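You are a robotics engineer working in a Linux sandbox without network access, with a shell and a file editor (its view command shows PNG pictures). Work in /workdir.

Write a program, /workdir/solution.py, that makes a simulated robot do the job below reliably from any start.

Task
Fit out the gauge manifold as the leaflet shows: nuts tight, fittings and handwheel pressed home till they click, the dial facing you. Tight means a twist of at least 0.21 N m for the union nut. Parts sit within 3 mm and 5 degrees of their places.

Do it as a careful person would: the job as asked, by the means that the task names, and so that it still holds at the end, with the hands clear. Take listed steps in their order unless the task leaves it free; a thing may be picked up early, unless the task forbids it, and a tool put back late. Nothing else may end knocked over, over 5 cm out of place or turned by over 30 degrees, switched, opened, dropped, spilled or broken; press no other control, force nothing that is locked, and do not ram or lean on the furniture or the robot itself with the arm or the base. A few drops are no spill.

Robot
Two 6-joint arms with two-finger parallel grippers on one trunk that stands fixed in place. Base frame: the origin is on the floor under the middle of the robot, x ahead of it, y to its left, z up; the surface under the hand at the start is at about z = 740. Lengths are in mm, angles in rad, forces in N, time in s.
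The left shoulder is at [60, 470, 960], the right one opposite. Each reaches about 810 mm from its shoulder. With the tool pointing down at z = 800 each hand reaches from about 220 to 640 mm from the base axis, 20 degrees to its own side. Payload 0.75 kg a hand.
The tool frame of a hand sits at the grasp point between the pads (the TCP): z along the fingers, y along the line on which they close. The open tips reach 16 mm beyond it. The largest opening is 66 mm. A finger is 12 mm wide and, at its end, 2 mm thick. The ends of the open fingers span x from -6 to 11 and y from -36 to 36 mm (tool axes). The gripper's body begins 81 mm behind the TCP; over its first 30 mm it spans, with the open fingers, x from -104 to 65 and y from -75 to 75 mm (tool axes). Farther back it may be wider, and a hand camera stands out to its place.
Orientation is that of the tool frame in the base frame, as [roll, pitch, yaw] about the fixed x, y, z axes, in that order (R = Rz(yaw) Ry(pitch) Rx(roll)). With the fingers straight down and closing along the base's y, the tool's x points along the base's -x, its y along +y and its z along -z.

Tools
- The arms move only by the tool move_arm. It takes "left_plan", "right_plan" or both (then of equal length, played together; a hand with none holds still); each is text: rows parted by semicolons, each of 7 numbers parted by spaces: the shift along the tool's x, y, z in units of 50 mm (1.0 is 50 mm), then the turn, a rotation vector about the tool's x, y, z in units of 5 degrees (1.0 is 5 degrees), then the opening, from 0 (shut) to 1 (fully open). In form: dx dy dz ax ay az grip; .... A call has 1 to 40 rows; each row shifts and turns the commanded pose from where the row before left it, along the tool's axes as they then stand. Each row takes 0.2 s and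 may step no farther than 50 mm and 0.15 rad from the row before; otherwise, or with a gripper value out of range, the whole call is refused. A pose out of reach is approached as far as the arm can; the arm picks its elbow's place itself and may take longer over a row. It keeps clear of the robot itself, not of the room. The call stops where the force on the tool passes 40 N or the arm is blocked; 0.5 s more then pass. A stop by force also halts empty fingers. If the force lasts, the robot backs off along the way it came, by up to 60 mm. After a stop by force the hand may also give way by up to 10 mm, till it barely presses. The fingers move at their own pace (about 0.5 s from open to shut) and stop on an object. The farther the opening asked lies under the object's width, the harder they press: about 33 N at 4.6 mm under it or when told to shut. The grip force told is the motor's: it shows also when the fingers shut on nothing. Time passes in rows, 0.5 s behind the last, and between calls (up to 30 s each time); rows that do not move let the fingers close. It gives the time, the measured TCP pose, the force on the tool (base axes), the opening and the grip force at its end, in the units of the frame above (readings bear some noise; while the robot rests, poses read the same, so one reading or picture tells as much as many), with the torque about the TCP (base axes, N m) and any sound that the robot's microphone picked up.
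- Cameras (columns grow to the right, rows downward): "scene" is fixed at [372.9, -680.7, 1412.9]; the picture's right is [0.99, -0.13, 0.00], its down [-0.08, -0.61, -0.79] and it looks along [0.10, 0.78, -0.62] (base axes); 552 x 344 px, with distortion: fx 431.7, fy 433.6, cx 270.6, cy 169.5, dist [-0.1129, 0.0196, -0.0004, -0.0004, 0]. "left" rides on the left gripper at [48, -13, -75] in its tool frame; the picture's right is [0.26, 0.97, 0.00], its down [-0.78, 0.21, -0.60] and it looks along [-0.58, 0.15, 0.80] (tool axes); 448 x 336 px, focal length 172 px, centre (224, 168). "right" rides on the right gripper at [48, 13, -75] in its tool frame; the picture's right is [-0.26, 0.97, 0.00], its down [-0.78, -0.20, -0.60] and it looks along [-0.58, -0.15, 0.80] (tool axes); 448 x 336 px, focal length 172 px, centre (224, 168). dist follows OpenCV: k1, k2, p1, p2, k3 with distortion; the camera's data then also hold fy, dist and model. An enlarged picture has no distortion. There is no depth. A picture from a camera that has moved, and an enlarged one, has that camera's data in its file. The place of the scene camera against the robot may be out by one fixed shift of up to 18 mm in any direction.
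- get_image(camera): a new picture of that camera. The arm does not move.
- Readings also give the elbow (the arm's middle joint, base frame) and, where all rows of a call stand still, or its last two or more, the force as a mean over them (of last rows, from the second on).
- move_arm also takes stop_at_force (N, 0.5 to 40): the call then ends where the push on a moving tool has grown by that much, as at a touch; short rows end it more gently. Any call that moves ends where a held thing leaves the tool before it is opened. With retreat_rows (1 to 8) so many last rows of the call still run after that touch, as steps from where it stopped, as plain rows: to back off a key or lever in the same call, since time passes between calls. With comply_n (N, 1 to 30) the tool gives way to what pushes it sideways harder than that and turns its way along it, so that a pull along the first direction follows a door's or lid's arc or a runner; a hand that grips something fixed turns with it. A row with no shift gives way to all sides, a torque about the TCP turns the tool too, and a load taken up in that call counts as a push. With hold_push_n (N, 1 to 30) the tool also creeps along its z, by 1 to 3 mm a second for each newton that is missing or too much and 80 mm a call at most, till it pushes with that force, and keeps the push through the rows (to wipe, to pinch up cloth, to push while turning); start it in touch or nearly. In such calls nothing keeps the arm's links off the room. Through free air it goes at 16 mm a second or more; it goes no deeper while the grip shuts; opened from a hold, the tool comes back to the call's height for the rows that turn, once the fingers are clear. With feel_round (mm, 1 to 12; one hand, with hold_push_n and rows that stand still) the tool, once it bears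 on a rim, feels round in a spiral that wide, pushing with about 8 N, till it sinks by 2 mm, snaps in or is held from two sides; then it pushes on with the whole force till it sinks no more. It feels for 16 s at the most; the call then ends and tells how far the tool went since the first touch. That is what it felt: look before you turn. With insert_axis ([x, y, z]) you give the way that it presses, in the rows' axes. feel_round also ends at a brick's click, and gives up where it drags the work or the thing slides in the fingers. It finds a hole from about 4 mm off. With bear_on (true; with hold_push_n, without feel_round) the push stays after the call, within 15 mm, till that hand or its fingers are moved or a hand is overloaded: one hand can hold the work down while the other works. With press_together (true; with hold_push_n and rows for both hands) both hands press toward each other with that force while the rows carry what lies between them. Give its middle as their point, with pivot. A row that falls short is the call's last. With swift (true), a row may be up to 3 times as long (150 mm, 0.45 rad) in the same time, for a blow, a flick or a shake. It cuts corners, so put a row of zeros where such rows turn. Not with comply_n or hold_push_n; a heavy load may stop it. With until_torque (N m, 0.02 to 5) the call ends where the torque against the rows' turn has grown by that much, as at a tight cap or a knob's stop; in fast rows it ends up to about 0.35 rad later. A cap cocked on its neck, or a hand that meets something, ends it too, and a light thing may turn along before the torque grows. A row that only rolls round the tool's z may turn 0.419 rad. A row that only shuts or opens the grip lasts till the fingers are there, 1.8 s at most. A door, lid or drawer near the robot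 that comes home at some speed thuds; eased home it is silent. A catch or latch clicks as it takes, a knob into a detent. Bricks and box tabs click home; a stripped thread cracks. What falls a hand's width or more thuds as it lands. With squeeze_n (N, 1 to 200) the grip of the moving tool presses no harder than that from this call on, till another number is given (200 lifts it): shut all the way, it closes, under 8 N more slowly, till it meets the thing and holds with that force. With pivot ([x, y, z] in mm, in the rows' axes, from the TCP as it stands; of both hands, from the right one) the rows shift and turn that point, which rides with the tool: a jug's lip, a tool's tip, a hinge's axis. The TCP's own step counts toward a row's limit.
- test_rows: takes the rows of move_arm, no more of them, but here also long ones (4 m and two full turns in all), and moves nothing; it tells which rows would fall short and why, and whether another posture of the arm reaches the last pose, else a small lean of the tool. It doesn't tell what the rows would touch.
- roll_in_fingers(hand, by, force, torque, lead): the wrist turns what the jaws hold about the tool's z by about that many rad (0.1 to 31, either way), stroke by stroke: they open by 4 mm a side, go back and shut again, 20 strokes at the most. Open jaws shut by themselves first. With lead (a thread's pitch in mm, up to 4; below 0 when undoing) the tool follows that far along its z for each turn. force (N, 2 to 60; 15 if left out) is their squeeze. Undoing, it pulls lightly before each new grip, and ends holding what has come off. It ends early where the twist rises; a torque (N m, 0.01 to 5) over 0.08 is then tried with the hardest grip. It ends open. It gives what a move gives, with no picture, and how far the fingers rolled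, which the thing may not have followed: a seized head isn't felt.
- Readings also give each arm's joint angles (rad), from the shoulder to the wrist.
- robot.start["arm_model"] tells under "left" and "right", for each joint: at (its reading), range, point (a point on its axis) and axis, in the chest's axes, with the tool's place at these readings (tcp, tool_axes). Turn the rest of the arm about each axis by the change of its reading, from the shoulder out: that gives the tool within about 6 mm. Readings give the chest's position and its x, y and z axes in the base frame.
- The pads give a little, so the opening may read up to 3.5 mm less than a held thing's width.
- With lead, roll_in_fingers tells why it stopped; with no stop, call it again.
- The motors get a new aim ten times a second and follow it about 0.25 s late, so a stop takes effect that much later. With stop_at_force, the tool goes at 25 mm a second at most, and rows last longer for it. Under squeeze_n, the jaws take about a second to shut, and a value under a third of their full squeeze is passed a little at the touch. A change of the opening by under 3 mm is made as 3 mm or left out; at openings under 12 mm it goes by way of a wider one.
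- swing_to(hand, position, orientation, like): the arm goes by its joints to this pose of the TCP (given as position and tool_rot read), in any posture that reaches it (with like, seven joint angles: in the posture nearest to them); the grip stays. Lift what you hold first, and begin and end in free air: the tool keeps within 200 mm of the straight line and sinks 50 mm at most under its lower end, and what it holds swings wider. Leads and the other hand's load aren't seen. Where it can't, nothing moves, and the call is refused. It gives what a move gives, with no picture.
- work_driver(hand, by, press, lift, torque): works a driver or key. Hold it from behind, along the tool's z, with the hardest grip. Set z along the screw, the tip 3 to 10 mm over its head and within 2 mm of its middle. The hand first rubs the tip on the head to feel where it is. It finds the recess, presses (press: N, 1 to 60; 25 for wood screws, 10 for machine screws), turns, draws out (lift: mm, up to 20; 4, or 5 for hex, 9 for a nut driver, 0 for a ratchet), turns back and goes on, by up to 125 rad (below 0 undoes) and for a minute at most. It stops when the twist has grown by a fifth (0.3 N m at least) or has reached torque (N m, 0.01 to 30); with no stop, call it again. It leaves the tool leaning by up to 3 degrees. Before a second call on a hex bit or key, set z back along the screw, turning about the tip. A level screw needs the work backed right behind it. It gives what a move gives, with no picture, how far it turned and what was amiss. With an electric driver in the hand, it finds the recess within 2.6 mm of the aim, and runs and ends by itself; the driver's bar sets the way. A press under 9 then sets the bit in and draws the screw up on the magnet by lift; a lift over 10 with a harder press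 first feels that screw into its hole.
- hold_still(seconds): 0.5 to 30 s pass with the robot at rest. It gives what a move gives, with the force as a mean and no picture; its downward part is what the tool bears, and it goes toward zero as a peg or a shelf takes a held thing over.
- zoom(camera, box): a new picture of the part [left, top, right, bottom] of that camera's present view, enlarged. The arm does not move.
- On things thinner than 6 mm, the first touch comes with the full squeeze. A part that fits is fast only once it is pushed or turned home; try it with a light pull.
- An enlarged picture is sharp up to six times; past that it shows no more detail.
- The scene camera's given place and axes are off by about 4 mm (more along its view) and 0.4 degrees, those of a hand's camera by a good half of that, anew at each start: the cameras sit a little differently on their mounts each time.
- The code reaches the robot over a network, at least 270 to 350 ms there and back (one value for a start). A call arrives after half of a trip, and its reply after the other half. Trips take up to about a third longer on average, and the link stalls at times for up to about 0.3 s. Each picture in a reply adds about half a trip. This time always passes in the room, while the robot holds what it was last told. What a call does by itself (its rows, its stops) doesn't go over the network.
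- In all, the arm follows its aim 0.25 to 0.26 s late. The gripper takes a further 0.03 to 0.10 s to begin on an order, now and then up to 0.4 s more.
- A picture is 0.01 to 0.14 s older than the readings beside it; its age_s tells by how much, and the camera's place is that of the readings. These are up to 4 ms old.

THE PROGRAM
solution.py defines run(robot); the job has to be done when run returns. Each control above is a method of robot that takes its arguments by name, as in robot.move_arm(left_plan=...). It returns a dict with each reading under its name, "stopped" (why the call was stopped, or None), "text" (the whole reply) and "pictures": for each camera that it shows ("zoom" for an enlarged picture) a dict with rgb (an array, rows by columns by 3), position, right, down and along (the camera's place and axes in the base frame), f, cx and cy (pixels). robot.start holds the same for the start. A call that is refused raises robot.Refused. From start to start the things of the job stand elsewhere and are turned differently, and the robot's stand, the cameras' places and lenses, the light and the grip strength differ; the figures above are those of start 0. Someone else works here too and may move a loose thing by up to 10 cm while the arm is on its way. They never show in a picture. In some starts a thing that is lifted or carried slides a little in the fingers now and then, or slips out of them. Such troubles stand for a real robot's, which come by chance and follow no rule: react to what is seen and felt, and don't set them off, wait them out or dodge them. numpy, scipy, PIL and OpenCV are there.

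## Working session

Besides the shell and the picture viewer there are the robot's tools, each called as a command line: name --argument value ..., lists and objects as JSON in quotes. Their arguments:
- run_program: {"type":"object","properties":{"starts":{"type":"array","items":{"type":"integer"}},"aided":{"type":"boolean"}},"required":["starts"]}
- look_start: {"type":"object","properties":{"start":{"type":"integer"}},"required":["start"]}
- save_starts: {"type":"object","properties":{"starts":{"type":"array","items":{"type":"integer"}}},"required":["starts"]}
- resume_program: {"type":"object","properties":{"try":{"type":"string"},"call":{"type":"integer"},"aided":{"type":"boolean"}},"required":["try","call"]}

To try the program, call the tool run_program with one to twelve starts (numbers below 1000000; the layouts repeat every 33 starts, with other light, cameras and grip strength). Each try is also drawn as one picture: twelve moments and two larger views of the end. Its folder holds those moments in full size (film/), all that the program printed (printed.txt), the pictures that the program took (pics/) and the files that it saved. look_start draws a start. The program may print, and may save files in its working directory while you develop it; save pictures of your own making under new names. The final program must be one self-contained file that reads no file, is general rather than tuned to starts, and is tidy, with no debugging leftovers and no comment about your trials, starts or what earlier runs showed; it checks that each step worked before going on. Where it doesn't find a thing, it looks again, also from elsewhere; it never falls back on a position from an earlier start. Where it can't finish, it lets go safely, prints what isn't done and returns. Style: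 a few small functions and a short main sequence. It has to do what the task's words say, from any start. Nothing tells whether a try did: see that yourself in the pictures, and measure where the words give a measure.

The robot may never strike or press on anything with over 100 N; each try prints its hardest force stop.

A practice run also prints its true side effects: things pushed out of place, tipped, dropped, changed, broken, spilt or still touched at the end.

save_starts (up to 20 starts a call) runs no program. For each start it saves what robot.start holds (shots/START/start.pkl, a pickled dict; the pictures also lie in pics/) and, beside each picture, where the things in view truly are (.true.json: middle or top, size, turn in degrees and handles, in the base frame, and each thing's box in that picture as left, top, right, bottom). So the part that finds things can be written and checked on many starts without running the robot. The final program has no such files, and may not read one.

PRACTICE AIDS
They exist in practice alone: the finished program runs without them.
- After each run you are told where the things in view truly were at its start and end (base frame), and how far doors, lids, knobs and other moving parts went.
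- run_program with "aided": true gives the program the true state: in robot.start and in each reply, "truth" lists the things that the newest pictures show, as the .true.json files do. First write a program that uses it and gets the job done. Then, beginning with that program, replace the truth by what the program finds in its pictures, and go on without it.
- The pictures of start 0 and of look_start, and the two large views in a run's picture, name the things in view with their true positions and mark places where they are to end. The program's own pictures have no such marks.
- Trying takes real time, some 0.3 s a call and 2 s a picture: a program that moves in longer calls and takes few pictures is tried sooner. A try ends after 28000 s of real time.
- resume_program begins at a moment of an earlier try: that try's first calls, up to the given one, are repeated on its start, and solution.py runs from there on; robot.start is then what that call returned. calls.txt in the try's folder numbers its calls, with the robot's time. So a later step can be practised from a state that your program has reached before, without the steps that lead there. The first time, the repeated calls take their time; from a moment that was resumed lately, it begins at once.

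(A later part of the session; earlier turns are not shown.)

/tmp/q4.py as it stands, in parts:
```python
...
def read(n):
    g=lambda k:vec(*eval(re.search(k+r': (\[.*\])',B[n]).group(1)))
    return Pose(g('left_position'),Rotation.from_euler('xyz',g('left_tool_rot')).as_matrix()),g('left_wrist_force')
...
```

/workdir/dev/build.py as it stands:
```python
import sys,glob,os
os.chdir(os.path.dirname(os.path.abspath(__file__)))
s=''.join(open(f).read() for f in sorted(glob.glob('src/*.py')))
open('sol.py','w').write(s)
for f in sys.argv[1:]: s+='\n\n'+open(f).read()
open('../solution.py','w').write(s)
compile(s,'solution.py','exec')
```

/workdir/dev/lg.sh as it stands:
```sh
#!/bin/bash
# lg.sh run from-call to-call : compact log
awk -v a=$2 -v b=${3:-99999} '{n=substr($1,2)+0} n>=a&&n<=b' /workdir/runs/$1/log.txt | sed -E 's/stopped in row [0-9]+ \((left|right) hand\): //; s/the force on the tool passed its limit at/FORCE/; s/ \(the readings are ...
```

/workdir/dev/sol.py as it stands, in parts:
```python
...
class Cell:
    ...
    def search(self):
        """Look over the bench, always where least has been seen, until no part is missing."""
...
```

run_program --starts '[132,133,135,136,137,139,140,142,144,146,147,149]' --aided true

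```text
start 132: the program ran to its end; ended at 1926 s after 1057 calls; force stops 0; side effects: none; picture: runs/038_start132/film.png
truly, at the start (base frame, mm): sealing ferrule middle [389.0, 46.0, 746.0], turned 141.0 degrees; sealing ferrule middle [405.0, 8.0, 746.0], turned 50.0 degrees; sealing ferrule middle [622.0, 146.0, 746.0], turned -171.0 degrees; sealing ferrule middle [528.0, 208.0, 746.0], turned -154.0 degrees; union nut middle [318.0, -62.0, 749.0], turned 62.0 degrees; dial gauge middle [570.0, -40.0, 792.0], turned -90.0 degrees; union nut middle [572.0, -219.0, 749.0], turned 45.0 degrees; vacuum sensor middle [570.0, 100.0, 792.0], turned -90.0 degrees; union nut middle [497.0, -20.0, 749.0], turned 105.0 degrees; vent fitting middle [570.0, -110.0, 779.0], turned -90.0 degrees; union nut middle [267.0, 82.0, 749.0], turned -156.0 degrees; hose nozzle middle [570.0, 30.0, 783.0], turned -90.0 degrees; valve handwheel middle [296.0, -142.0, 752.0], turned 15.0 degrees
truly, at the end (base frame, mm): union nut middle [460.0, 54.0, 797.0], turned -127.0 degrees; dial gauge middle [460.0, 120.0, 826.0], turned -92.0 degrees; union nut middle [460.0, -12.0, 797.0], turned -86.0 degrees; vacuum sensor middle [652.0, 105.0, 755.0], turned 165.0 degrees; union nut middle [460.0, -78.0, 797.0], turned -80.0 degrees; vent fitting middle [460.0, -12.0, 813.0], turned 55.0 degrees; union nut middle [460.0, 120.0, 797.0], turned 9.0 degrees; hose nozzle middle [460.0, -78.0, 817.0], turned -118.0 degrees; valve handwheel middle [460.0, -140.0, 802.0], turned 30.0 degrees; wear plate middle [560.0, -635.0, 752.0], turned -90.0 degrees
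STEPFAIL sensor no arm can get at the sensor

start 133: the program ran to its end; ended at 2645 s after 1200 calls; force stops 0; side effects: none; picture: runs/038_start133/film.png
truly, at the start (base frame, mm): sealing ferrule middle [634.0, 114.0, 746.0], turned 164.0 degrees; sealing ferrule middle [443.0, 84.0, 746.0], turned 60.0 degrees; sealing ferrule middle [282.0, 128.0, 746.0], turned -4.0 degrees; sealing ferrule middle [310.0, 231.0, 746.0], turned 150.0 degrees; union nut middle [356.0, 139.0, 749.0], turned -19.0 degrees; dial gauge middle [520.0, 110.0, 792.0], turned -90.0 degrees; union nut middle [282.0, -24.0, 749.0], turned -109.0 degrees; vacuum sensor middle [520.0, 250.0, 792.0], turned -90.0 degrees; union nut middle [401.0, -66.0, 749.0], turned 113.0 degrees; vent fitting middle [520.0, 40.0, 779.0], turned -90.0 degrees; union nut middle [469.0, -59.0, 749.0], turned -162.0 degrees; hose nozzle middle [520.0, 180.0, 783.0], turned -90.0 degrees; valve handwheel middle [312.0, 297.0, 752.0], turned -18.0 degrees
truly, at the end (base frame, mm): sealing ferrule middle [410.0, 270.0, 797.0], turned 163.0 degrees; union nut middle [410.0, 204.0, 797.0], turned 115.0 degrees; dial gauge middle [489.0, 160.0, 788.0], turned -90.0 degrees; union nut middle [410.0, 270.0, 797.0], turned 122.0 degrees; vacuum sensor middle [410.0, 204.0, 826.0], turned -85.0 degrees; union nut middle [410.0, 138.0, 797.0], turned -19.0 degrees; vent fitting middle [448.0, 102.0, 775.0], turned -79.0 degrees; union nut middle [410.0, 72.0, 797.0], turned 59.0 degrees; hose nozzle middle [410.0, 72.0, 817.0], turned -79.0 degrees; valve handwheel middle [410.0, 10.0, 802.0], turned -30.0 degrees; wear plate middle [510.0, -485.0, 752.0], turned -90.0 degrees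; gear case middle [600.0, -485.0, 757.0], turned -90.0 degrees
STEPFAIL vent no vent was found
STEPFAIL dial no dial was found

start 135: the program ran to its end; ended at 2002 s after 1163 calls; force stops 0; side effects: none; picture: runs/038_start135/film.png
truly, at the start (base frame, mm): sealing ferrule middle [684.0, 176.0, 746.0], turned 106.0 degrees; sealing ferrule middle [430.0, 65.0, 746.0], turned -63.0 degrees; sealing ferrule middle [419.0, 270.0, 746.0], turned 54.0 degrees; sealing ferrule middle [507.0, 151.0, 746.0], turned -103.0 degrees; union nut middle [370.0, 253.0, 749.0], turned 161.0 degrees; dial gauge middle [570.0, 60.0, 792.0], turned -90.0 degrees; union nut middle [299.0, -138.0, 749.0], turned 124.0 degrees; vacuum sensor middle [570.0, 200.0, 792.0], turned -90.0 degrees; union nut middle [304.0, 179.0, 749.0], turned 26.0 degrees; vent fitting middle [570.0, -10.0, 779.0], turned -90.0 degrees; union nut middle [517.0, -101.0, 749.0], turned 12.0 degrees; hose nozzle middle [570.0, 130.0, 783.0], turned -90.0 degrees; valve handwheel middle [325.0, -20.0, 752.0], turned -97.0 degrees
truly, at the end (base frame, mm): union nut middle [460.0, 220.0, 797.0], turned 26.0 degrees; dial gauge middle [460.0, 220.0, 826.0], turned -90.0 degrees; union nut middle [460.0, 88.0, 797.0], turned -17.0 degrees; vacuum sensor middle [460.0, 154.0, 826.0], turned -102.0 degrees; union nut middle [460.0, 154.0, 797.0], turned -115.0 degrees; vent fitting middle [460.0, 88.0, 813.0], turned -59.0 degrees; union nut middle [460.0, 22.0, 797.0], turned -173.0 degrees; hose nozzle middle [460.0, 22.0, 817.0], turned -107.0 degrees; valve handwheel middle [460.0, -40.0, 802.0], turned -95.0 degrees; wear plate middle [560.0, -535.0, 752.0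], turned -90.0 degrees

start 136: the program ran to its end; ended at 1693 s after 956 calls; force stops 0; side effects: none; picture: runs/038_start136/film.png
truly, at the start (base frame, mm): sealing ferrule middle [368.0, 161.0, 746.0], turned -128.0 degrees; sealing ferrule middle [509.0, 28.0, 746.0], turned 89.0 degrees; sealing ferrule middle [391.0, -2.0, 746.0], turned -122.0 degrees; sealing ferrule middle [370.0, -115.0, 746.0], turned 107.0 degrees; union nut middle [306.0, 141.0, 749.0], turned -173.0 degrees; dial gauge middle [570.0, 10.0, 792.0], turned -90.0 degrees; union nut middle [495.0, 224.0, 749.0], turned 147.0 degrees; vacuum sensor middle [570.0, 150.0, 792.0], turned -90.0 degrees; union nut middle [635.0, 114.0, 749.0], turned 55.0 degrees; vent fitting middle [570.0, -60.0, 779.0], turned -90.0 degrees; union nut middle [293.0, 25.0, 749.0], turned 106.0 degrees; hose nozzle middle [570.0, 80.0, 783.0], turned -90.0 degrees; valve handwheel middle [416.0, 40.0, 752.0], turned -179.0 degrees
truly, at the end (base frame, mm): sealing ferrule middle [460.0, 170.0, 797.0], turned -119.0 degrees; union nut middle [460.0, 170.0, 797.0], turned 55.0 degrees; dial gauge middle [506.0, 7.0, 751.0], turned -14.0 degrees; union nut middle [460.0, 38.0, 797.0], turned 43.0 degrees; vacuum sensor middle [460.0, 104.0, 826.0], turned 28.0 degrees; union nut middle [460.0, -28.0, 797.0], turned -128.0 degrees; vent fitting middle [460.0, 38.0, 813.0], turned -83.0 degrees; union nut middle [460.0, 104.0, 797.0], turned -28.0 degrees; hose nozzle middle [460.0, -28.0, 817.0], turned -100.0 degrees; valve handwheel middle [460.0, -90.0, 802.0], turned -166.0 degrees; wear plate middle [560.0, -585.0, 752.0], turned -90.0 degrees
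STEPFAIL dial no arm can get at the dial

start 137: the program ran to its end; ended at 2169 s after 1178 calls; force stops 0; side effects: manifold wheel on the floor; picture: runs/038_start137/film.png
truly, at the start (base frame, mm): sealing ferrule middle [380.0, 16.0, 746.0], turned 67.0 degrees; sealing ferrule middle [526.0, 28.0, 746.0], turned 166.0 degrees; sealing ferrule middle [489.0, 127.0, 746.0], turned 107.0 degrees; sealing ferrule middle [276.0, 120.0, 746.0], turned -121.0 degrees; union nut middle [275.0, -151.0, 749.0], turned 96.0 degrees; dial gauge middle [570.0, -40.0, 792.0], turned -90.0 degrees; union nut middle [359.0, -276.0, 749.0], turned -39.0 degrees; vacuum sensor middle [570.0, 100.0, 792.0], turned -90.0 degrees; union nut middle [450.0, -264.0, 749.0], turned -32.0 degrees; vent fitting middle [570.0, -110.0, 779.0], turned -90.0 degrees; union nut middle [318.0, -4.0, 749.0], turned -147.0 degrees; hose nozzle middle [570.0, 30.0, 783.0], turned -90.0 degrees; valve handwheel middle [423.0, 212.0, 752.0], turned 163.0 degrees
truly, at the end (base frame, mm): union nut middle [460.0, 54.0, 797.0], turned -46.0 degrees; dial gauge middle [460.0, 120.0, 826.0], turned -89.0 degrees; union nut middle [460.0, -12.0, 797.0], turned 104.0 degrees; vacuum sensor middle [460.0, 54.0, 826.0], turned -126.0 degrees; union nut middle [460.0, -78.0, 797.0], turned 155.0 degrees; vent fitting middle [460.0, -12.0, 813.0], turned 167.0 degrees; hose nozzle middle [460.0, -78.0, 817.0], turned -111.0 degrees; wear plate middle [560.0, -635.0, 752.0], turned -90.0 degrees
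STEPFAIL handwheel no handwheel was found

start 139: the program ran to its end; ended at 2162 s after 1162 calls; force stops 0; side effects: none; picture: runs/038_start139/film.png
truly, at the start (base frame, mm): sealing ferrule middle [415.0, 280.0, 746.0], turned 79.0 degrees; sealing ferrule middle [525.0, 254.0, 746.0], turned 103.0 degrees; sealing ferrule middle [371.0, 125.0, 746.0], turned -33.0 degrees; sealing ferrule middle [292.0, 232.0, 746.0], turned 140.0 degrees; union nut middle [406.0, 67.0, 749.0], turned 64.0 degrees; dial gauge middle [570.0, 60.0, 792.0], turned -90.0 degrees; union nut middle [515.0, -121.0, 749.0], turned 36.0 degrees; vacuum sensor middle [570.0, 200.0, 792.0], turned -90.0 degrees; union nut middle [413.0, -143.0, 749.0], turned -173.0 degrees; vent fitting middle [570.0, -10.0, 779.0], turned -90.0 degrees; union nut middle [366.0, 202.0, 749.0], turned -115.0 degrees; hose nozzle middle [570.0, 130.0, 783.0], turned -90.0 degrees; valve handwheel middle [293.0, -171.0, 752.0], turned 96.0 degrees
truly, at the end (base frame, mm): sealing ferrule middle [460.0, 22.0, 797.0], turned 56.0 degrees; union nut middle [460.0, 154.0, 797.0], turned -107.0 degrees; dial gauge middle [460.0, 220.0, 826.0], turned -90.0 degrees; union nut middle [460.0, 88.0, 797.0], turned -111.0 degrees; vacuum sensor middle [460.0, 154.0, 826.0], turned -115.0 degrees; union nut middle [460.0, 22.0, 797.0], turned -14.0 degrees; vent fitting middle [460.0, 88.0, 813.0], turned -81.0 degrees; union nut middle [460.0, 220.0, 797.0], turned 75.0 degrees; hose nozzle middle [531.0, 120.0, 749.0], turned 161.0 degrees; valve handwheel middle [460.0, -40.0, 802.0], turned 105.0 degrees; wear plate middle [560.0, -535.0, 752.0], turned -90.0 degrees
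STEPFAIL hose no hose was found

start 140: the program ran to its end; ended at 2210 s after 1185 calls; force stops 0; side effects: none; picture: runs/038_start140/film.png
truly, at the start (base frame, mm): sealing ferrule middle [407.0, 254.0, 746.0], turned -54.0 degrees; sealing ferrule middle [477.0, -2.0, 746.0], turned -81.0 degrees; sealing ferrule middle [416.0, 48.0, 746.0], turned 5.0 degrees; sealing ferrule middle [324.0, 113.0, 746.0], turned -161.0 degrees; union nut middle [547.0, -112.0, 749.0], turned 153.0 degrees; dial gauge middle [620.0, 10.0, 792.0], turned -90.0 degrees; union nut middle [310.0, 258.0, 749.0], turned -10.0 degrees; vacuum sensor middle [620.0, 150.0, 792.0], turned -90.0 degrees; union nut middle [357.0, -207.0, 749.0], turned -119.0 degrees; vent fitting middle [620.0, -60.0, 779.0], turned -90.0 degrees; union nut middle [422.0, -32.0, 749.0], turned 7.0 degrees; hose nozzle middle [620.0, 80.0, 783.0], turned -90.0 degrees; valve handwheel middle [402.0, 198.0, 752.0], turned 155.0 degrees
truly, at the end (base frame, mm): union nut middle [510.0, -28.0, 797.0], turned 106.0 degrees; dial gauge middle [561.0, 105.0, 751.0], turned -4.0 degrees; union nut middle [510.0, 170.0, 797.0], turned 111.0 degrees; vacuum sensor middle [510.0, 104.0, 826.0], turned -98.0 degrees; union nut middle [510.0, 38.0, 797.0], turned -129.0 degrees; vent fitting middle [694.0, -1.0, 751.0], turned -136.0 degrees; union nut middle [510.0, 104.0, 797.0], turned 171.0 degrees; hose nozzle middle [510.0, -28.0, 817.0], turned -110.0 degrees; valve handwheel middle [510.0, -90.0, 802.0], turned 143.0 degrees
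STEPFAIL vent no arm can get at the vent
STEPFAIL dial no arm can get at the dial

start 142: the program ran to its end; ended at 1730 s after 950 calls; force stops 0; side effects: none; picture: runs/038_start142/film.png
truly, at the start (base frame, mm): sealing ferrule middle [344.0, 27.0, 746.0], turned 163.0 degrees; sealing ferrule middle [497.0, 130.0, 746.0], turned 109.0 degrees; sealing ferrule middle [381.0, 64.0, 746.0], turned 57.0 degrees; sealing ferrule middle [367.0, -175.0, 746.0], turned -104.0 degrees; union nut middle [353.0, -57.0, 749.0], turned -173.0 degrees; dial gauge middle [570.0, -40.0, 792.0], turned -90.0 degrees; union nut middle [502.0, -13.0, 749.0], turned -105.0 degrees; vacuum sensor middle [570.0, 100.0, 792.0], turned -90.0 degrees; union nut middle [328.0, 172.0, 749.0], turned 149.0 degrees; vent fitting middle [570.0, -110.0, 779.0], turned -90.0 degrees; union nut middle [332.0, -129.0, 749.0], turned -177.0 degrees; hose nozzle middle [570.0, 30.0, 783.0], turned -90.0 degrees; valve handwheel middle [298.0, -215.0, 752.0], turned 84.0 degrees
truly, at the end (base frame, mm): sealing ferrule middle [460.0, 120.0, 797.0], turned 159.0 degrees; union nut middle [460.0, 54.0, 797.0], turned -12.0 degrees; dial gauge middle [528.0, -31.0, 751.0], turned 25.0 degrees; union nut middle [460.0, -78.0, 797.0], turned 33.0 degrees; vacuum sensor middle [460.0, 54.0, 826.0], turned -100.0 degrees; union nut middle [460.0, 120.0, 797.0], turned -12.0 degrees; vent fitting middle [460.0, -12.0, 813.0], turned -83.0 degrees; union nut middle [460.0, -12.0, 797.0], turned 27.0 degrees; hose nozzle middle [460.0, -78.0, 817.0], turned -115.0 degrees; valve handwheel middle [460.0, -140.0, 802.0], turned 75.0 degrees
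STEPFAIL dial no arm can get at the dial

start 144: the program ran to its end; ended at 1839 s after 998 calls; force stops 0; side effects: none; picture: runs/038_start144/film.png
truly, at the start (base frame, mm): sealing ferrule middle [408.0, 221.0, 746.0], turned 165.0 degrees; sealing ferrule middle [408.0, 159.0, 746.0], turned -69.0 degrees; sealing ferrule middle [552.0, 155.0, 746.0], turned 48.0 degrees; sealing ferrule middle [538.0, 214.0, 746.0], turned -167.0 degrees; union nut middle [418.0, -179.0, 749.0], turned 113.0 degrees; dial gauge middle [620.0, -40.0, 792.0], turned -90.0 degrees; union nut middle [324.0, -101.0, 749.0], turned 4.0 degrees; vacuum sensor middle [620.0, 100.0, 792.0], turned -90.0 degrees; union nut middle [437.0, 3.0, 749.0], turned -167.0 degrees; vent fitting middle [620.0, -110.0, 779.0], turned -90.0 degrees; union nut middle [387.0, 87.0, 749.0], turned 19.0 degrees; hose nozzle middle [620.0, 30.0, 783.0], turned -90.0 degrees; valve handwheel middle [640.0, 185.0, 752.0], turned 135.0 degrees
truly, at the end (base frame, mm): union nut middle [510.0, -12.0, 797.0], turned -36.0 degrees; dial gauge middle [510.0, 120.0, 826.0], turned -91.0 degrees; union nut middle [510.0, -78.0, 797.0], turned -175.0 degrees; vacuum sensor middle [670.0, 85.0, 755.0], turned 41.0 degrees; union nut middle [510.0, 54.0, 797.0], turned -4.0 degrees; vent fitting middle [510.0, -12.0, 813.0], turned -75.0 degrees; union nut middle [510.0, 120.0, 797.0], turned -132.0 degrees; hose nozzle middle [721.0, 74.0, 749.0], turned 22.0 degrees; valve handwheel middle [510.0, -140.0, 802.0], turned 140.0 degrees
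STEPFAIL hose no arm can get at the hose
STEPFAIL sensor no arm can get at the sensor

start 146: the program ran to its end; ended at 1835 s after 987 calls; force stops 0; side effects: none; picture: runs/038_start146/film.png
truly, at the start (base frame, mm): sealing ferrule middle [325.0, 112.0, 746.0], turned -177.0 degrees; sealing ferrule middle [490.0, 215.0, 746.0], turned -122.0 degrees; sealing ferrule middle [298.0, -135.0, 746.0], turned 121.0 degrees; sealing ferrule middle [350.0, 211.0, 746.0], turned -45.0 degrees; union nut middle [347.0, 57.0, 749.0], turned -75.0 degrees; dial gauge middle [570.0, -40.0, 792.0], turned -90.0 degrees; union nut middle [632.0, 127.0, 749.0], turned 40.0 degrees; vacuum sensor middle [570.0, 100.0, 792.0], turned -90.0 degrees; union nut middle [390.0, -20.0, 749.0], turned 64.0 degrees; vent fitting middle [570.0, -110.0, 779.0], turned -90.0 degrees; union nut middle [339.0, -215.0, 749.0], turned 9.0 degrees; hose nozzle middle [570.0, 30.0, 783.0], turned -90.0 degrees; valve handwheel middle [304.0, -20.0, 752.0], turned -18.0 degrees
truly, at the end (base frame, mm): sealing ferrule middle [460.0, 119.0, 797.0], turned -48.0 degrees; union nut middle [460.0, 120.0, 797.0], turned 136.0 degrees; dial gauge middle [671.0, -77.0, 751.0], turned -159.0 degrees; union nut middle [460.0, -78.0, 797.0], turned -155.0 degrees; vacuum sensor middle [460.0, 54.0, 826.0], turned -100.0 degrees; union nut middle [460.0, 54.0, 797.0], turned -129.0 degrees; vent fitting middle [460.0, -12.0, 813.0], turned -83.0 degrees; union nut middle [460.0, -12.0, 797.0], turned 164.0 degrees; hose nozzle middle [668.0, 15.0, 749.0], turned -161.0 degrees; valve handwheel middle [460.0, -140.0, 802.0], turned -40.0 degrees; wear plate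 middle [560.0, -635.0, 752.0], turned -90.0 degrees
STEPFAIL hose no arm can get at the hose
STEPFAIL dial no arm can get at the dial

start 147: the program ran to its end; ended at 1898 s after 1112 calls; force stops 0; side effects: none; picture: runs/038_start147/film.png
truly, at the start (base frame, mm): sealing ferrule middle [385.0, 84.0, 746.0], turned 150.0 degrees; sealing ferrule middle [399.0, 151.0, 746.0], turned 125.0 degrees; sealing ferrule middle [510.0, -106.0, 746.0], turned -79.0 degrees; sealing ferrule middle [515.0, -48.0, 746.0], turned -15.0 degrees; union nut middle [389.0, -38.0, 749.0], turned 78.0 degrees; dial gauge middle [570.0, -90.0, 792.0], turned -90.0 degrees; union nut middle [408.0, -111.0, 749.0], turned 7.0 degrees; vacuum sensor middle [570.0, 50.0, 792.0], turned -90.0 degrees; union nut middle [321.0, -181.0, 749.0], turned 43.0 degrees; vent fitting middle [570.0, -160.0, 779.0], turned -90.0 degrees; union nut middle [278.0, -261.0, 749.0], turned 84.0 degrees; hose nozzle middle [570.0, -20.0, 783.0], turned -90.0 degrees; valve handwheel middle [317.0, -110.0, 752.0], turned 138.0 degrees; leaflet middle [769.0, -167.0, 873.0], turned -82.0 degrees
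truly, at the end (base frame, mm): union nut middle [460.0, 70.0, 797.0], turned -74.0 degrees; dial gauge middle [460.0, 70.0, 826.0], turned -90.0 degrees; union nut middle [460.0, 4.0, 797.0], turned -132.0 degrees; vacuum sensor middle [460.0, 4.0, 826.0], turned -126.0 degrees; union nut middle [460.0, -62.0, 797.0], turned -108.0 degrees; vent fitting middle [460.0, -62.0, 813.0], turned -74.0 degrees; union nut middle [460.0, -128.0, 797.0], turned -143.0 degrees; hose nozzle middle [498.0, -45.0, 749.0], turned 170.0 degrees; valve handwheel middle [460.0, -190.0, 802.0], turned 115.0 degrees
STEPFAIL hose no arm can get at the hose

start 149: the program ran to its end; ended at 1909 s after 1054 calls; force stops 0; side effects: none; picture: runs/038_start149/film.png
truly, at the start (base frame, mm): sealing ferrule middle [315.0, -117.0, 746.0], turned -156.0 degrees; sealing ferrule middle [339.0, -65.0, 746.0], turned -148.0 degrees; sealing ferrule middle [274.0, -187.0, 746.0], turned 176.0 degrees; sealing ferrule middle [407.0, -39.0, 746.0], turned 136.0 degrees; union nut middle [539.0, -312.0, 749.0], turned 135.0 degrees; dial gauge middle [570.0, -90.0, 792.0], turned -90.0 degrees; union nut middle [539.0, 140.0, 749.0], turned 50.0 degrees; vacuum sensor middle [570.0, 50.0, 792.0], turned -90.0 degrees; union nut middle [315.0, 107.0, 749.0], turned 141.0 degrees; vent fitting middle [570.0, -160.0, 779.0], turned -90.0 degrees; union nut middle [501.0, -54.0, 749.0], turned -164.0 degrees; hose nozzle middle [570.0, -20.0, 783.0], turned -90.0 degrees; valve handwheel middle [374.0, 51.0, 752.0], turned 78.0 degrees
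truly, at the end (base frame, mm): sealing ferrule middle [460.0, -128.0, 797.0], turned 158.0 degrees; union nut middle [460.0, -62.0, 797.0], turned 7.0 degrees; dial gauge middle [460.0, 70.0, 826.0], turned -91.0 degrees; union nut middle [460.0, 4.0, 797.0], turned -116.0 degrees; vacuum sensor middle [460.0, 4.0, 826.0], turned -27.0 degrees; union nut middle [460.0, 70.0, 797.0], turned -17.0 degrees; vent fitting middle [460.0, -62.0, 813.0], turned -74.0 degrees; union nut middle [460.0, -128.0, 797.0], turned -27.0 degrees; hose nozzle middle [544.0, -96.0, 749.0], turned -8.0 degrees; valve handwheel middle [460.0, -190.0, 802.0], turned 65.0 degrees
STEPFAIL hose no arm can get at the hose
```

```bash
cd /workdir/dev; for d in ../runs/038_*; do echo "== ${d##*_}"; grep -h 'INJECT\|STEPFAIL\|spot.*\(hose\|vent\|dial\|sensor\|handwheel\)' $d/log.txt | awk '/INJECT/{f=1} f' | grep -v 's0\.[0-5]' | cut -c1-130 | head -12; done
```

```text
== start132
#761 INJECT vent foot [92.9,-86.6,74.3] w 0.0
#771 spot [24.9,113.9] vent n22 s0.76 [8.7,53.1,6.3] tilt 84 missing ['vent']
#779 spot [47.1,-219.3] vent n77 s0.78 [26.9,-249.9,12.3] tilt 89 missing []
#977 INJECT sensor foot [70.7,78.3,77.9] w 0.0
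#983 spot [204.1,150.5] sensor n170 s0.73 [179.2,59.9,12.4] tilt 90 missing []
#983 STEPFAIL sensor no arm can get at the sensor
#999 INJECT handwheel foot [-90.8,-130.3,53.3] w 0.0
#1004 spot [-137.6,235.8] handwheel n63 s0.68 [-113.5,239.4,17.7] tilt 87 missing ['handwheel']
#1005 spot [-151.2,-137.3] handwheel n131 s0.82 [-135.7,-137.5,-3.5] tilt 0 missing []
== start133
#728 INJECT vent foot [12.3,-24.2,97.0] w 0.0
#750 spot [41.5,-54.3] nut n125 s0.63 [60.6,-56.6,-1.2] tilt 0 missing ['vent']
#751 spot [60.9,-57.2] nut n123 s0.62 [61.5,-57.1,-1.0] tilt 0 missing ['vent']
#757 spot [63.3,-53.1] handwheel n94 s0.63 [87.3,-58.4,0.4] tilt 0 missing ['vent']
#763 spot [45.0,-52.0] nut n42 s0.60 [32.8,-62.0,-0.2] tilt 0 missing ['vent']
#764 spot [40.9,-75.4] nut n42 s0.61 [32.7,-62.2,-0.2] tilt 0 missing ['vent']
#795 spot [62.8,-114.5] nut n46 s0.88 [51.3,-117.5,0.1] tilt 0 missing ['vent']
#796 spot [56.4,-89.2] nut n45 s0.88 [51.7,-118.8,0.5] tilt 0 missing ['vent']
#797 spot [50.3,-109.9] nut n43 s0.84 [52.1,-120.5,0.3] tilt 0 missing ['vent']
#808 spot [51.3,22.0] handwheel n66 s0.75 [37.6,9.9,-0.3] tilt 0 missing ['vent']
#813 spot [69.2,-23.5] handwheel n87 s0.62 [79.8,-27.0,0.8] tilt 0 missing ['vent']
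#834 spot [72.6,2.9] handwheel n93 s0.74 [80.5,27.7,0.8] tilt 0 missing ['vent']
== start135
#721 INJECT vent foot [69.5,-70.1,79.0] w 0.0
#734 spot [36.1,244.8] vent n96 s0.69 [34.3,235.3,14.7] tilt 89 missing ['vent']
#747 spot [144.6,-28.1] nut n50 s0.60 [136.2,-18.7,0.0] tilt 0 missing ['vent']
#769 spot [25.5,110.2] ferrule n42 s0.63 [34.1,91.8,0.1] tilt 0 missing ['vent']
#787 spot [23.7,-146.0] handwheel n21 s0.60 [4.7,-151.3,0.0] tilt 0 missing ['vent']
#802 spot [-126.8,-141.6] handwheel n65 s0.82 [-132.5,-117.7,0.7] tilt 1 missing ['vent']
#806 spot [148.5,-73.6] vent n52 s0.62 [115.4,-109.4,7.6] tilt 88 missing ['vent']
#811 spot [140.1,-32.5] nut n46 s0.73 [125.1,-24.3,0.0] tilt 0 missing ['vent']
#817 spot [172.1,-64.7] vent n89 s0.61 [125.5,-106.4,10.8] tilt 86 missing ['vent']
#851 spot [-159.6,-118.4] handwheel n76 s0.83 [-134.6,-119.9,-0.1] tilt 0 missing ['vent']
#852 spot [143.2,-49.7] nut n25 s0.64 [120.2,-39.2,-0.0] tilt 0 missing ['vent']
#1100 INJECT handwheel foot [-46.3,-129.8,66.0] w 0.0
== start136
#539 INJECT sensor foot [105.0,94.8,118.6] w 0.0
#545 spot [79.8,106.7] sensor n85 s0.71 [123.1,104.9,21.9] tilt 96 missing ['sensor']
#554 spot [79.4,102.5] sensor n130 s0.73 [123.1,108.6,38.0] tilt 107 missing []
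#843 INJECT dial foot [53.8,58.4,91.2] w 0.0
#861 spot [48.1,-56.9] dial n144 s0.67 [30.6,-89.5,8.2] tilt 90 missing []
#861 STEPFAIL dial no arm can get at the dial
== start137
#818 INJECT vent foot [63.6,-69.1,79.3] w 0.0
#824 spot [81.2,-53.4] vent n146 s0.87 [86.5,-92.9,1.2] tilt 82 missing []
#1098 INJECT handwheel foot [-70.1,180.7,76.4] w 0.0
#1117 spot [27.6,-74.7] handwheel n88 s0.79 [37.0,-67.6,14.8] tilt 92 missing ['handwheel']
#1118 spot [24.1,9.4] ferrule n14 s0.67 [16.2,3.9,0.2] tilt 0 missing ['handwheel']
#1136 spot [106.7,237.2] handwheel n114 s0.60 [96.3,260.0,16.3] tilt 65 missing ['handwheel']
#1143 spot [-26.7,-17.1] handwheel n19 s0.86 [2.2,-25.4,24.2] tilt 180 missing ['handwheel']
#1144 spot [-29.5,-91.4] handwheel n31 s1.00 [-18.0,-88.9,7.2] tilt 50 missing ['handwheel']
#1145 spot [-26.2,-66.0] handwheel n29 s1.00 [-17.5,-69.0,7.5] tilt 50 missing ['handwheel']
#1147 spot [-26.2,-75.7] handwheel n75 s0.65 [-24.7,-79.2,17.2] tilt 52 missing ['handwheel']
#1158 spot [30.8,-135.8] handwheel n46 s0.78 [25.9,-99.3,9.1] tilt 60 missing ['handwheel']
#1171 spot [28.2,-84.4] handwheel n60 s0.87 [-3.0,-90.7,16.0] tilt 91 missing ['handwheel']
== start139
#682 INJECT hose foot [53.1,-24.4,81.1] w 0.0
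#701 spot [68.5,-10.1] hose n52 s0.60 [59.3,-8.1,10.1] tilt 92 missing ['hose']
#711 spot [148.8,-9.4] hose n46 s0.72 [163.8,-17.3,8.4] tilt 87 missing ['hose']
#735 spot [61.7,-2.6] hose n49 s0.61 [66.7,-10.5,8.3] tilt 91 missing ['hose']
#738 spot [82.4,-34.1] hose n52 s0.63 [67.5,-13.0,7.5] tilt 88 missing ['hose']
#743 spot [60.2,-13.8] hose n70 s0.71 [63.0,-10.4,2.8] tilt 82 missing ['hose']
#756 spot [25.8,-74.0] nut n24 s0.83 [5.8,-44.5,0.2] tilt 0 missing ['hose']
#771 spot [80.0,3.6] hose n44 s0.96 [168.0,17.4,21.6] tilt 103 missing ['hose']
#810 spot [135.8,-40.6] handwheel n20 s0.65 [111.9,-37.9,0.1] tilt 0 missing ['hose']
#811 spot [24.3,109.0] handwheel n50 s0.63 [24.7,87.0,-0.0] tilt 0 missing ['hose']
#836 STEPFAIL hose no hose was found
#1113 INJECT handwheel foot [-81.1,-190.5,53.9] w 0.0
== start140
#875 INJECT vent foot [47.2,-45.2,86.1] w 0.0
#890 spot [-49.5,229.7] vent n38 s0.62 [7.1,222.9,8.2] tilt 87 missing ['vent']
#941 spot [40.0,-89.6] vent n65 s0.61 [-16.1,-100.2,13.3] tilt 85 missing ['vent']
#980 spot [202.9,-66.4] vent n147 s0.92 [163.0,-24.2,6.4] tilt 84 missing []
#980 STEPFAIL vent no arm can get at the vent
#1016 INJECT dial foot [51.7,52.8,92.4] w 0.0
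#1022 spot [52.9,64.9] dial n124 s0.86 [53.6,102.9,7.4] tilt 91 missing []
#1022 STEPFAIL dial no arm can get at the dial
#1099 INJECT handwheel foot [-105.6,102.1,32.5] w 0.0
#1104 spot [-105.5,152.0] handwheel n128 s0.71 [-107.2,148.4,5.6] tilt 61 missing []
== start142
#836 INJECT dial foot [54.6,44.7,74.5] w 0.0
#842 spot [75.7,-39.5] dial n176 s0.81 [88.8,-75.4,9.6] tilt 90 missing []
#842 STEPFAIL dial no arm can get at the dial
== start144
#716 INJECT hose foot [70.8,-16.6,74.4] w 0.0
#721 spot [214.4,56.7] hose n149 s0.78 [187.4,106.2,7.9] tilt 90 missing []
#721 STEPFAIL hose no arm can get at the hose
#895 INJECT sensor foot [57.9,79.9,100.6] w 0.0
#901 spot [160.7,86.2] sensor n163 s0.79 [128.2,121.8,11.4] tilt 90 missing []
#901 STEPFAIL sensor no arm can get at the sensor
#917 INJECT handwheel foot [126.4,185.7,111.9] w 0.0
#931 spot [89.4,207.0] handwheel n164 s0.85 [80.8,209.0,24.2] tilt 179 missing []
== start146
#686 INJECT hose foot [56.1,-22.1,78.1] w 0.0
#692 spot [209.3,12.0] hose n179 s0.75 [198.6,51.6,6.3] tilt 90 missing []
#692 STEPFAIL hose no arm can get at the hose
#825 INJECT dial foot [82.9,9.3,73.1] w 0.0
#842 spot [212.2,-82.2] dial n143 s0.76 [229.4,-120.5,12.0] tilt 91 missing []
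#842 STEPFAIL dial no arm can get at the dial
#920 INJECT handwheel foot [-114.4,-44.9,25.3] w 0.0
#940 spot [-152.0,-50.4] handwheel n112 s0.61 [-138.0,-27.3,8.1] tilt 60 missing ['handwheel']
#941 spot [-125.0,-47.5] handwheel n117 s0.64 [-139.0,-26.4,12.3] tilt 59 missing []
== start147
#654 INJECT hose foot [96.4,13.9,110.7] w 0.0
#674 spot [46.2,33.5] hose n104 s0.76 [32.8,-29.5,4.3] tilt 89 missing []
#674 STEPFAIL hose no arm can get at the hose
#808 INJECT dial foot [100.5,-15.5,65.7] w 0.0
== start149
#683 INJECT hose foot [60.4,-7.0,66.9] w 0.0
#689 spot [101.1,244.9] hose n122 s0.63 [42.1,278.0,7.3] tilt 87 missing ['hose']
#690 spot [86.2,240.9] hose n127 s0.66 [41.8,278.3,5.7] tilt 87 missing ['hose']
#691 spot [81.6,-44.9] hose n86 s0.74 [88.5,-7.2,2.3] tilt 89 missing []
#691 STEPFAIL hose no arm can get at the hose
#904 INJECT sensor foot [109.7,100.8,69.5] w 0.0
#1009 INJECT handwheel foot [-110.6,62.1,116.7] w 0.0
#1014 spot [-111.4,79.0] handwheel n142 s0.80 [-98.0,81.5,-1.2] tilt 0 missing []
```

```bash
cd /workdir/dev; python3 - <<'E'
import glob,re,os
tot={}
for d in sorted(glob.glob('/workdir/runs/03[0-8]_*')):
    f=d+'/log.txt'
    if not os.path.exists(f): continue
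    n=0; out=[]; inj=False
    for l in open(f):
        m=re.search(r'CARRY (\w+)',l)
        if m: kind=m.group(1)
        if re.search(r'#\d+ hand ',l) and kind: 
            pass
        if m: n+=1; tot[kind]=tot.get(kind,0)+1
        if 'INJECT' in l: inj=True
        if '!!' in l and re.search(r'slipped|left the|leaves|no longer|lost',l): out.append((n,kind,l.split()[0],l[l.find('Upset'):][6:80].strip()))
    if out: print(os.path.basename(d),n,out)
print(tot)
E
```

```text
030_start15 14 [(6, 'nut', '#348', 'stopped in row 1 (left hand): the held thing left the tool; the commanded')]
030_start7 8 [(5, 'nut', '#227', 'stopped in row 4 (left hand): the held thing left the tool; the commanded')]
031_start14 14 [(7, 'nut', '#460', 'stopped in row 4 (right hand): the held thing left the tool; the commanded')]
033_start2 16 [(7, 'nut', '#333', 'stopped in row 6 (left hand): the held thing left the tool; the commanded')]
034_start0 29 [(2, 'ferrule', '#134', 'the ferrule slipped out'), (5, 'ferrule', '#185', 'stopped in row 1 (left hand): the held thing left the tool; the commanded'), (5, 'ferrule', '#186', 'the ferrule slipped out'), (10, 'ferrule', '#352', 'stopped in row 3 (right hand): the held thing left the tool; the commanded'), (10, 'ferrule', '#353', 'the ferrule slipped out')]
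034_start13 24 [(9, 'ferrule', '#300', 'stopped in row 5 (right hand): the held thing left the tool; the commanded'), (16, 'nut', '#517', 'stopped in row 5 (left hand): the held thing left the tool; the commanded')]
035_start34 31 [(7, 'nut', '#451', 'stopped in row 3 (left hand): the held thing left the tool; the commanded'), (12, 'vent', '#849', 'stopped in row 9 (left hand): the held thing left the tool; the commanded')]
035_start37 13 [(5, 'ferrule', '#231', 'stopped in row 7 (left hand): the held thing left the tool; the commanded'), (8, 'nut', '#398', 'stopped in row 8 (left hand): the held thing left the tool; the commanded'), (11, 'nut', '#555', 'stopped in row 19 (left hand): the held thing left the tool; the commanded')]
035_start38 16 [(4, 'ferrule', '#177', 'stopped in row 4 (left hand): the held thing left the tool; the commanded')]
036_start77 15 [(13, 'vent', '#892', 'stopped in row 2 (right hand): the held thing left the tool; the commanded')]
038_start135 18 [(5, 'nut', '#217', 'stopped in row 5 (left hand): the held thing left the tool; the commanded')]
038_start136 16 [(10, 'nut', '#575', 'stopped in row 6 (left hand): the held thing left the tool; the commanded')]
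038_start137 18 [(8, 'nut', '#452', 'stopped in row 6 (right hand): the held thing left the tool; the commanded')]
038_start140 18 [(9, 'nut', '#620', 'stopped in row 4 (right hand): the held thing left the tool; the commanded')]
{'ferrule': 420, 'nut': 360, 'hose': 67, 'vent': 79, 'dial': 92, 'sensor': 84, 'handwheel': 104}
```

```bash
cd /workdir/dev; python3 build.py; cat ck.py; sed -n 1,200p t_sim.py; cat par.sh; ./lg.sh 035_start34 845 900 | cut -c1-170
```

```text
import sys,pickle; sys.path.insert(0,'/workdir/dev')
from sol import *
np.set_printoptions(precision=1,suppress=True,linewidth=170)
def un(x):
    if isinstance(x,list): return [un(y) for y in x]
    if isinstance(x,tuple): return Pose(*x[1:]) if x[0]=='Pose' else Part(x[1],un(x[2]),x[3]) if x[0]=='Part' else tuple(un(x[1]))
    return x
def load(run,k):
    d=pickle.load(open(f'/workdir/runs/{run}/ck_{k}.pkl','rb'))
    c=Cell.__new__(Cell); c.robot=None; c.parts=un(d['parts']); c.lost=un(d['lost']); c.arms=[]
    for v in d['arms']:
        a=Arm.__new__(Arm); vars(a).update({k:un(x) for k,x in v.items()}); a.robot=None; c.arms.append(a)
    c.active=next(a for a in c.arms if a.name==d['active']); return c
"""Kinematic dry run of the whole program (no physics, no vision): t_sim.py layout... ; layout>=100 = random mix; >=10000 also drops."""
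from t_plan import *
import sol,collections
Fake.Refused=type("Refused",(Exception,),{})
POOL=None
def pool():
    global POOL
    if POOL is None:
        POOL=[layout(i) for i in range(20)]; POOL=[(M,[(p.kind,p.foot) for p in c.parts[4:]]) for c,M in POOL]
    return POOL
def make(st):
    rng=np.random.default_rng(st)
    if st%20000<100:
        c,M=layout(st%20000)
    else:
        c,_=layout(0); M=pool()[rng.integers(20)][0]; c.parts=c.parts[:4]
        for a in c.arms: a.place_in(upright(M))
    while c.missing():
        kind=c.missing()[0]; M0,ps=pool()[rng.integers(20)]; f=ps[rng.integers(len(ps))][1]+np.r_[rng.normal(size=2)*12,0]
        r=SHAPES[kind][-1][-1]
        if distances(f+8*UP,c.solids()).min()>r+3 and distances(f+8*UP,c.solids()[len(fixture_solids()):]).min()>r+14 and 225<f[0]+M[0]<690 and f[0]<226 and -400<f[1]<226 and np.hypot(*(f+M)[:2])<720: c.parts.append(Part(kind,upright(f)))
    for a in c.arms:
        a.calibration[3:9]=np.radians(rng.normal(size=6)*[1,.6,.6,2,1.2,2]); a.q=a.joints_for(c.parked(a))
    c.active=c.arms[1]; return c,M,rng
OUT=[]; G={}
def drive(a,path,push=None,**k):
    Q=np.array(path); G['calls']+=1
    if len(Q):
        if Q[:,1].max()>1.2: OUT.append('LEAN%.2f'%Q[:,1].max())
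        f,b=hand_points(round(a.width),a.side); d=clearance(forward(Q).shifted(SHOULDERS[a.name])@np.vstack([f,b]),[solid(-325,0,0,835,500,1000)]).min()
        if d<3: OUT.append('STAND%.0f'%d)
        if Q[:,4].min()<0.12: OUT.append('PITCH%.2f'%Q[:,4].min())
        if np.abs(Q[:,[3,5]]).max()>3.0: OUT.append('ROLL')
        if np.abs(np.diff(np.vstack([a.q,Q]),axis=0)).max()>0.6: OUT.append('JUMP%.1f'%np.abs(np.diff(np.vstack([a.q,Q]),axis=0)).max())
        a.q=Q[-1]
    if a.held and G['drop'] and len(Q)>8 and G['rng'].random()<G['drop']:
        a.width=0; raise Upset('slip')
Arm.drive=drive
def grip(a,o):
    a.opening=a.width=o
    if o==0:
        p=min(G['c'].parts,key=lambda p:np.linalg.norm(p.pose@(UP*GRIPS[p.kind][1])-a.pose@PAD)+99*(p.fitted and p.kind!='nut')); a.width=GRIPS[p.kind][0]-1.5
        if p.kind!="dial" and abs(p.pose.R[:,2]@a.pose.R[:,1])>.9: a.width=2*GRIPS[p.kind][1]-1.5; OUT.append("ENDS")
Arm.reset_aim=lambda a:None; Arm.grip=grip; Arm.look_in_hand=lambda a:G['rng'].random()>=G['blind']; Arm.sight=lambda *a:None
def picture(a,*r):
    p=Picture(a.robot.start['pictures'][a.name],a.pose@a.eye) if not hasattr(a,'_p') else a._p; a._p=p; p.pose=a.pose@a.eye; return p
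Arm.picture=picture
def look_at(c,a,p):
    return (~hidden((a.pose@a.eye).p,p.pose@hull_points(p.kind),c.solids(p,*[x for x in c.parts if np.linalg.norm(x.foot-p.foot)<12]))).mean()>0.3 or a.opening==66
Cell.look_at=look_at
def search(c):
    rng=G['rng']
    for p in c.lost:
        for k in range(999):
            n=Part(p.kind,resting(p.kind,rng.choice(RESTS[p.kind]),rng.uniform(0,360),p.middle+np.r_[rng.normal(size=2)*(15+k/5),0]))
            if distances(n.pose@hull_points(p.kind),c.solids()).min()>1 and n.middle[0]<200: break
        c.parts.append(n); OUT.append('drop %s%s t%.0f'%(p.kind,n.middle[:2].round(),np.degrees(np.arccos(n.pose.R[2,2]))))
    c.lost=[]
Cell.search=search
def push_home(a,goal,point,seat,limit):
    a.go(goal); return not seat.clicks or limit>=32 or G['rng'].random()<.3
sol.push_home=push_home
def turn_stroke(a,nut,span,tw):
    start=a.pose; a.drive([a.joints_for(start.swung(nut.foot,-np.radians(d))) for d in np.linspace(0,span,20)]); tw+=[.5]; nut.foot[2]=TIGHT_NUT_Z; return span
sol.turn_stroke=turn_stroke
_i=Failed.__init__
def fi(s,*a): _i(s,*a); a[0]=='slip' or OUT.append('!'+a[0])
Failed.__init__=fi
_co=sol.carry_out
def co(c,k):
    G['n']+=1; S=c.obstacles(k.part); r=room_for(k.arm,row_of([k.pick,k.place]),opening_for(k.part.kind),S)
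    if G['loud'] or abs(k.pick.R[2,1])>.1 and k.part.standing or r[0]<1.5 or r[1]<1 or k.arm.stretch(k.pick)>588 or k.arm.stretch(k.place)>580 or -k.pick.R[2,2]<.55 or k.part.kind in SLOTS and not k.seat.clicks:
        OUT.append('%s%s %s c%.0f t%.0f/%.0f r%.1f/%.1f s%.0f/%.0f%s'%(k.part.kind[:3],k.part.middle[:2].round().astype(int).tolist(),k.arm.name[0],np.degrees(np.arcsin(k.pick.R[2,1])),*np.degrees(np.arccos([-k.pick.R[2,2],-k.place.R[2,2]])),*r,k.arm.stretch(k.pick),k.arm.stretch(k.place),'' if k.seat.entry else '>st'))
    return _co(c,k)
sol.carry_out=co
def sim(st,loud=False):
    c,M,rng=make(st); OUT.clear(); G.update(c=c,rng=rng,n=0,calls=0,drop=.15*(10000<=st<20000),blind=.6*(st>=20000),loud=loud); t0=time.time(); res='ok'
    try:
        for step in STEPS: do_step(c,*step)
    except Failed as e: res='FAIL'; OUT.append(str([(p.kind[:3],*p.middle[:2].round().astype(int).tolist()) for p in c.parts if not p.fitted]))
    withdraw(c); o=[k+('x%d'%n if n>1 else '') for k,n in collections.Counter(OUT).items()]
    print(st,res,M[:2].astype(int),G['n'],'%.0fs'%(time.time()-t0),' | '.join(o),flush=True); return c
if __name__=='__main__':
    for a in sys.argv[1:]:
        lo,hi=(list(map(int,a.split('-')))*2)[:2]
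        for st in range(lo,hi+1): sim(st)
#!/bin/bash
export OMP_NUM_THREADS=1 OPENBLAS_NUM_THREADS=1
timeout 570 python3 t_sim.py $1 > /tmp/s1.txt 2>&1 &
timeout 570 python3 t_sim.py $2 > /tmp/s2.txt 2>&1; wait; cat /tmp/s1.txt /tmp/s2.txt | cut -c1-${3:-420}
#846 draw 0.5@-0/0.6 3.1@-2/0.7 10.3@-1/2.1 15.5@-0/2.8 20.0@-0/2.5 24.3@-0/0.7
#848 hand vent n92 s0.87 moved(tool) [3.3,1.0,10.4] [-1.0,-3.7,0.0] w 23.9
#849 !! Upset the held thing left the tool
#849 recover 
#853 look vent n25 s0.26 False at [42.5,-52.0,86.1] moved [0.3,0.0,1.6] tilt 4.9 
#854 look vent n6 s0.10 False at [110.2,-109.6,4.2] moved [0.2,0.4,0.2] tilt 0.8 
#855 spot [53.4,-79.0] vent n116 s0.87 [60.0,-112.2,5.0] tilt 84 missing []
#855 searched d110,-40 s110,100 h-98,147 v60,-112 missing []
#855 CARRY dial [110.0,-40.0,4.0] tilt 0 left cost 135 cant -0 tool 36/54 reach 488/451 to [-174.0,-221.6,11.0]
#860 look dial n97 s0.73 True at [109.6,-40.0,2.1] moved [-0.4,-0.0,-1.9] tilt 0.4 yaw 0.9
#874 draw 2.7@-0/0.8 5.5@-0/0.4 7.4@-0/0.5 9.2@-0/0.6 11.4@-0/0.2 12.4@-0/0.6 16.1@-2/0.5 20.0@-1/1.2 22.7@-0/0.5 25.5@-0/0.3
#876 hand dial n76 s0.77 moved(tool) [3.2,-0.0,1.7] [-0.2,2.2,0.3] w 47.6
#880 hand dial n85 s0.87 moved(tool) [0.0,0.0,-0.2] [0.1,-0.0,-0.1] w 47.6
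#887 push True 2.0@0/0.9 1.7@1/0.9 0.4@2/2.2 0.4@2/2.2
#891 look dial n140 s0.92 True at [-174.5,-220.7,12.1] moved [-0.5,0.9,1.1] tilt 90.2 yaw -85.8
#891 carried True
#891 CARRY vent [60.0,-112.2,5.0] tilt 84 left cost 91 cant 25 tool 29/68 reach 534/536 to [0.0,-12.0,38.0]
#897 look vent n92 s0.77 True at [59.8,-113.1,6.7] moved [-0.3,-1.0,1.6] tilt 82.6 
```

```bash
cd /workdir/dev; python3 - <<'E'
import glob,re,os,numpy as np
for d in sorted(glob.glob('/workdir/runs/03[0135678]_*')):
    f=d+'/log.txt'
    if not os.path.exists(f): continue
    L=open(f).read().split('\n'); first=False; out=[]
    for i,l in enumerate(L):
        if 'CARRY' in l: first=True; last=None
        m=re.search(r'hand (\w+) n(\d+) s([\d.]+) moved\(tool\) \[(.*?)\] \[(.*?)\] w ([\d.]+)',l)
        if m:
            v=np.array(eval(m.group(4))); r=np.array(eval(m.group(5))); last=(l.split()[0],m.group(1),m.group(3),v.tolist(),round(float(np.linalg.norm(r[:2])),1),m.group(6))
            if abs(v[2])>4 and float(m.group(3))>.7: out.append(('slide1' if first else 'slide',)+last)
            first=False
        if 'left the tool' in l: out.append(('SLIP',l.split()[0],last))
    if out: print(os.path.basename(d)[:3],d.split('start')[1],str(out).replace("'",'').replace(', ',' ')[:420])
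E
```

```text
030 15 [(SLIP #348 (#316 nut 0.83 [-0.0 -0.1 -0.1] 0.2 31.4))]
030 7 [(SLIP #227 None)]
031 1 [(slide1 #554 dial 0.72 [-4.2 -0.0 -4.7] 4.8 47.9) (slide #561 dial 0.80 [5.8 0.2 5.6] 4.9 47.9) (slide #754 dial 0.72 [-7.3 0.0 -6.5] 6.2 47.9) (slide #957 dial 0.74 [-5.5 -0.0 -5.1] 4.7 47.5) (slide #1326 dial 0.73 [-4.7 -0.0 -4.6] 4.2 47.5) (slide #1673 dial 0.73 [-5.6 -0.0 -5.6] 5.1 47.5)]
031 14 [(SLIP #460 None)]
031 2 [(slide #521 dial 0.80 [4.9 -0.1 4.4] 4.3 47.5) (slide #590 dial 0.74 [-4.5 0.1 -4.2] 3.8 47.5) (slide #768 dial 0.74 [-4.8 0.1 -4.7] 4.3 47.5) (slide #1059 dial 0.72 [-5.7 0.0 -4.7] 4.8 47.4) (slide #1146 dial 0.71 [4.7 -0.1 5.8] 5.4 47.4) (slide #1196 dial 0.77 [-3.5 0.2 -4.9] 3.1 47.4) (slide #1207 dial 0.79 [-0.4 0.2 -4.2] 1.1 47.4) (slide #1227 dial 0.72 [6.7 0.3 10.1] 6.2 47.4)]
033 2 [(SLIP #333 (#332 nut 0.89 [0.6 -0.1 -0.1] 0.4 31.0))]
033 5 [(slide1 #880 dial 0.78 [2.5 -3.6 5.3] 3.4 47.6)]
035 34 [(SLIP #451 (#356 nut 0.90 [0.0 -0.1 -0.0] 0.2 30.1)) (slide1 #848 vent 0.87 [3.3 1.0 10.4] 3.8 23.9) (SLIP #849 (#848 vent 0.87 [3.3 1.0 10.4] 3.8 23.9))]
035 37 [(SLIP #231 (#230 ferrule 0.97 [-1.1 -0.2 0.8] 0.4 14.6)) (SLIP #398 (#397 nut 0.92 [0.3 -0.0 1.0] 0.2 30.7)) (SLIP #555 (#554 nut 0.93 [-0.2 0.0 0.8] 0.4 30.9)) (slide1 #777 nut 0.83 [5.2 -0.1 5.6] 0.2 31.5)]
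035 38 [(slide1 #176 ferrule 0.71 [-3.4 0.5 8.7] 2.4 14.8) (SLIP #177 (#176 ferrule 0.71 [-3.4 0.5 8.7] 2.4 14.8))]
035 49 [(slide1 #470 nut 0.92 [0.1 -0.1 11.1] 0.4 31.9)]
036 67 [(slide1 #355 nut 0.86 [0.5 0.0 12.0] 0.4 30.6)]
036 77 [(SLIP #892 (#888 vent 0.87 [0.3 -1.3 -0.1] 1.1 23.5))]
036 82 [(slide1 #875 vent 0.97 [4.6 0.7 -4.3] 5.6 23.5)]
038 135 [(SLIP #217 (#216 nut 0.86 [-0.2 0.1 0.6] 0.4 30.3))]
038 136 [(SLIP #575 (#574 nut 0.83 [-0.0 -0.2 -0.1] 0.5 31.3))]
038 137 [(SLIP #452 (#451 nut 0.92 [0.2 0.1 0.2] 0.1 31.3))]
038 140 [(SLIP #620 (#619 nut 0.30 [0.2 -0.6 0.4] 11.5 31.4)) (slide1 #1122 handwheel 0.78 [9.1 -2.9 -5.5] 46.2 30.2)]
```

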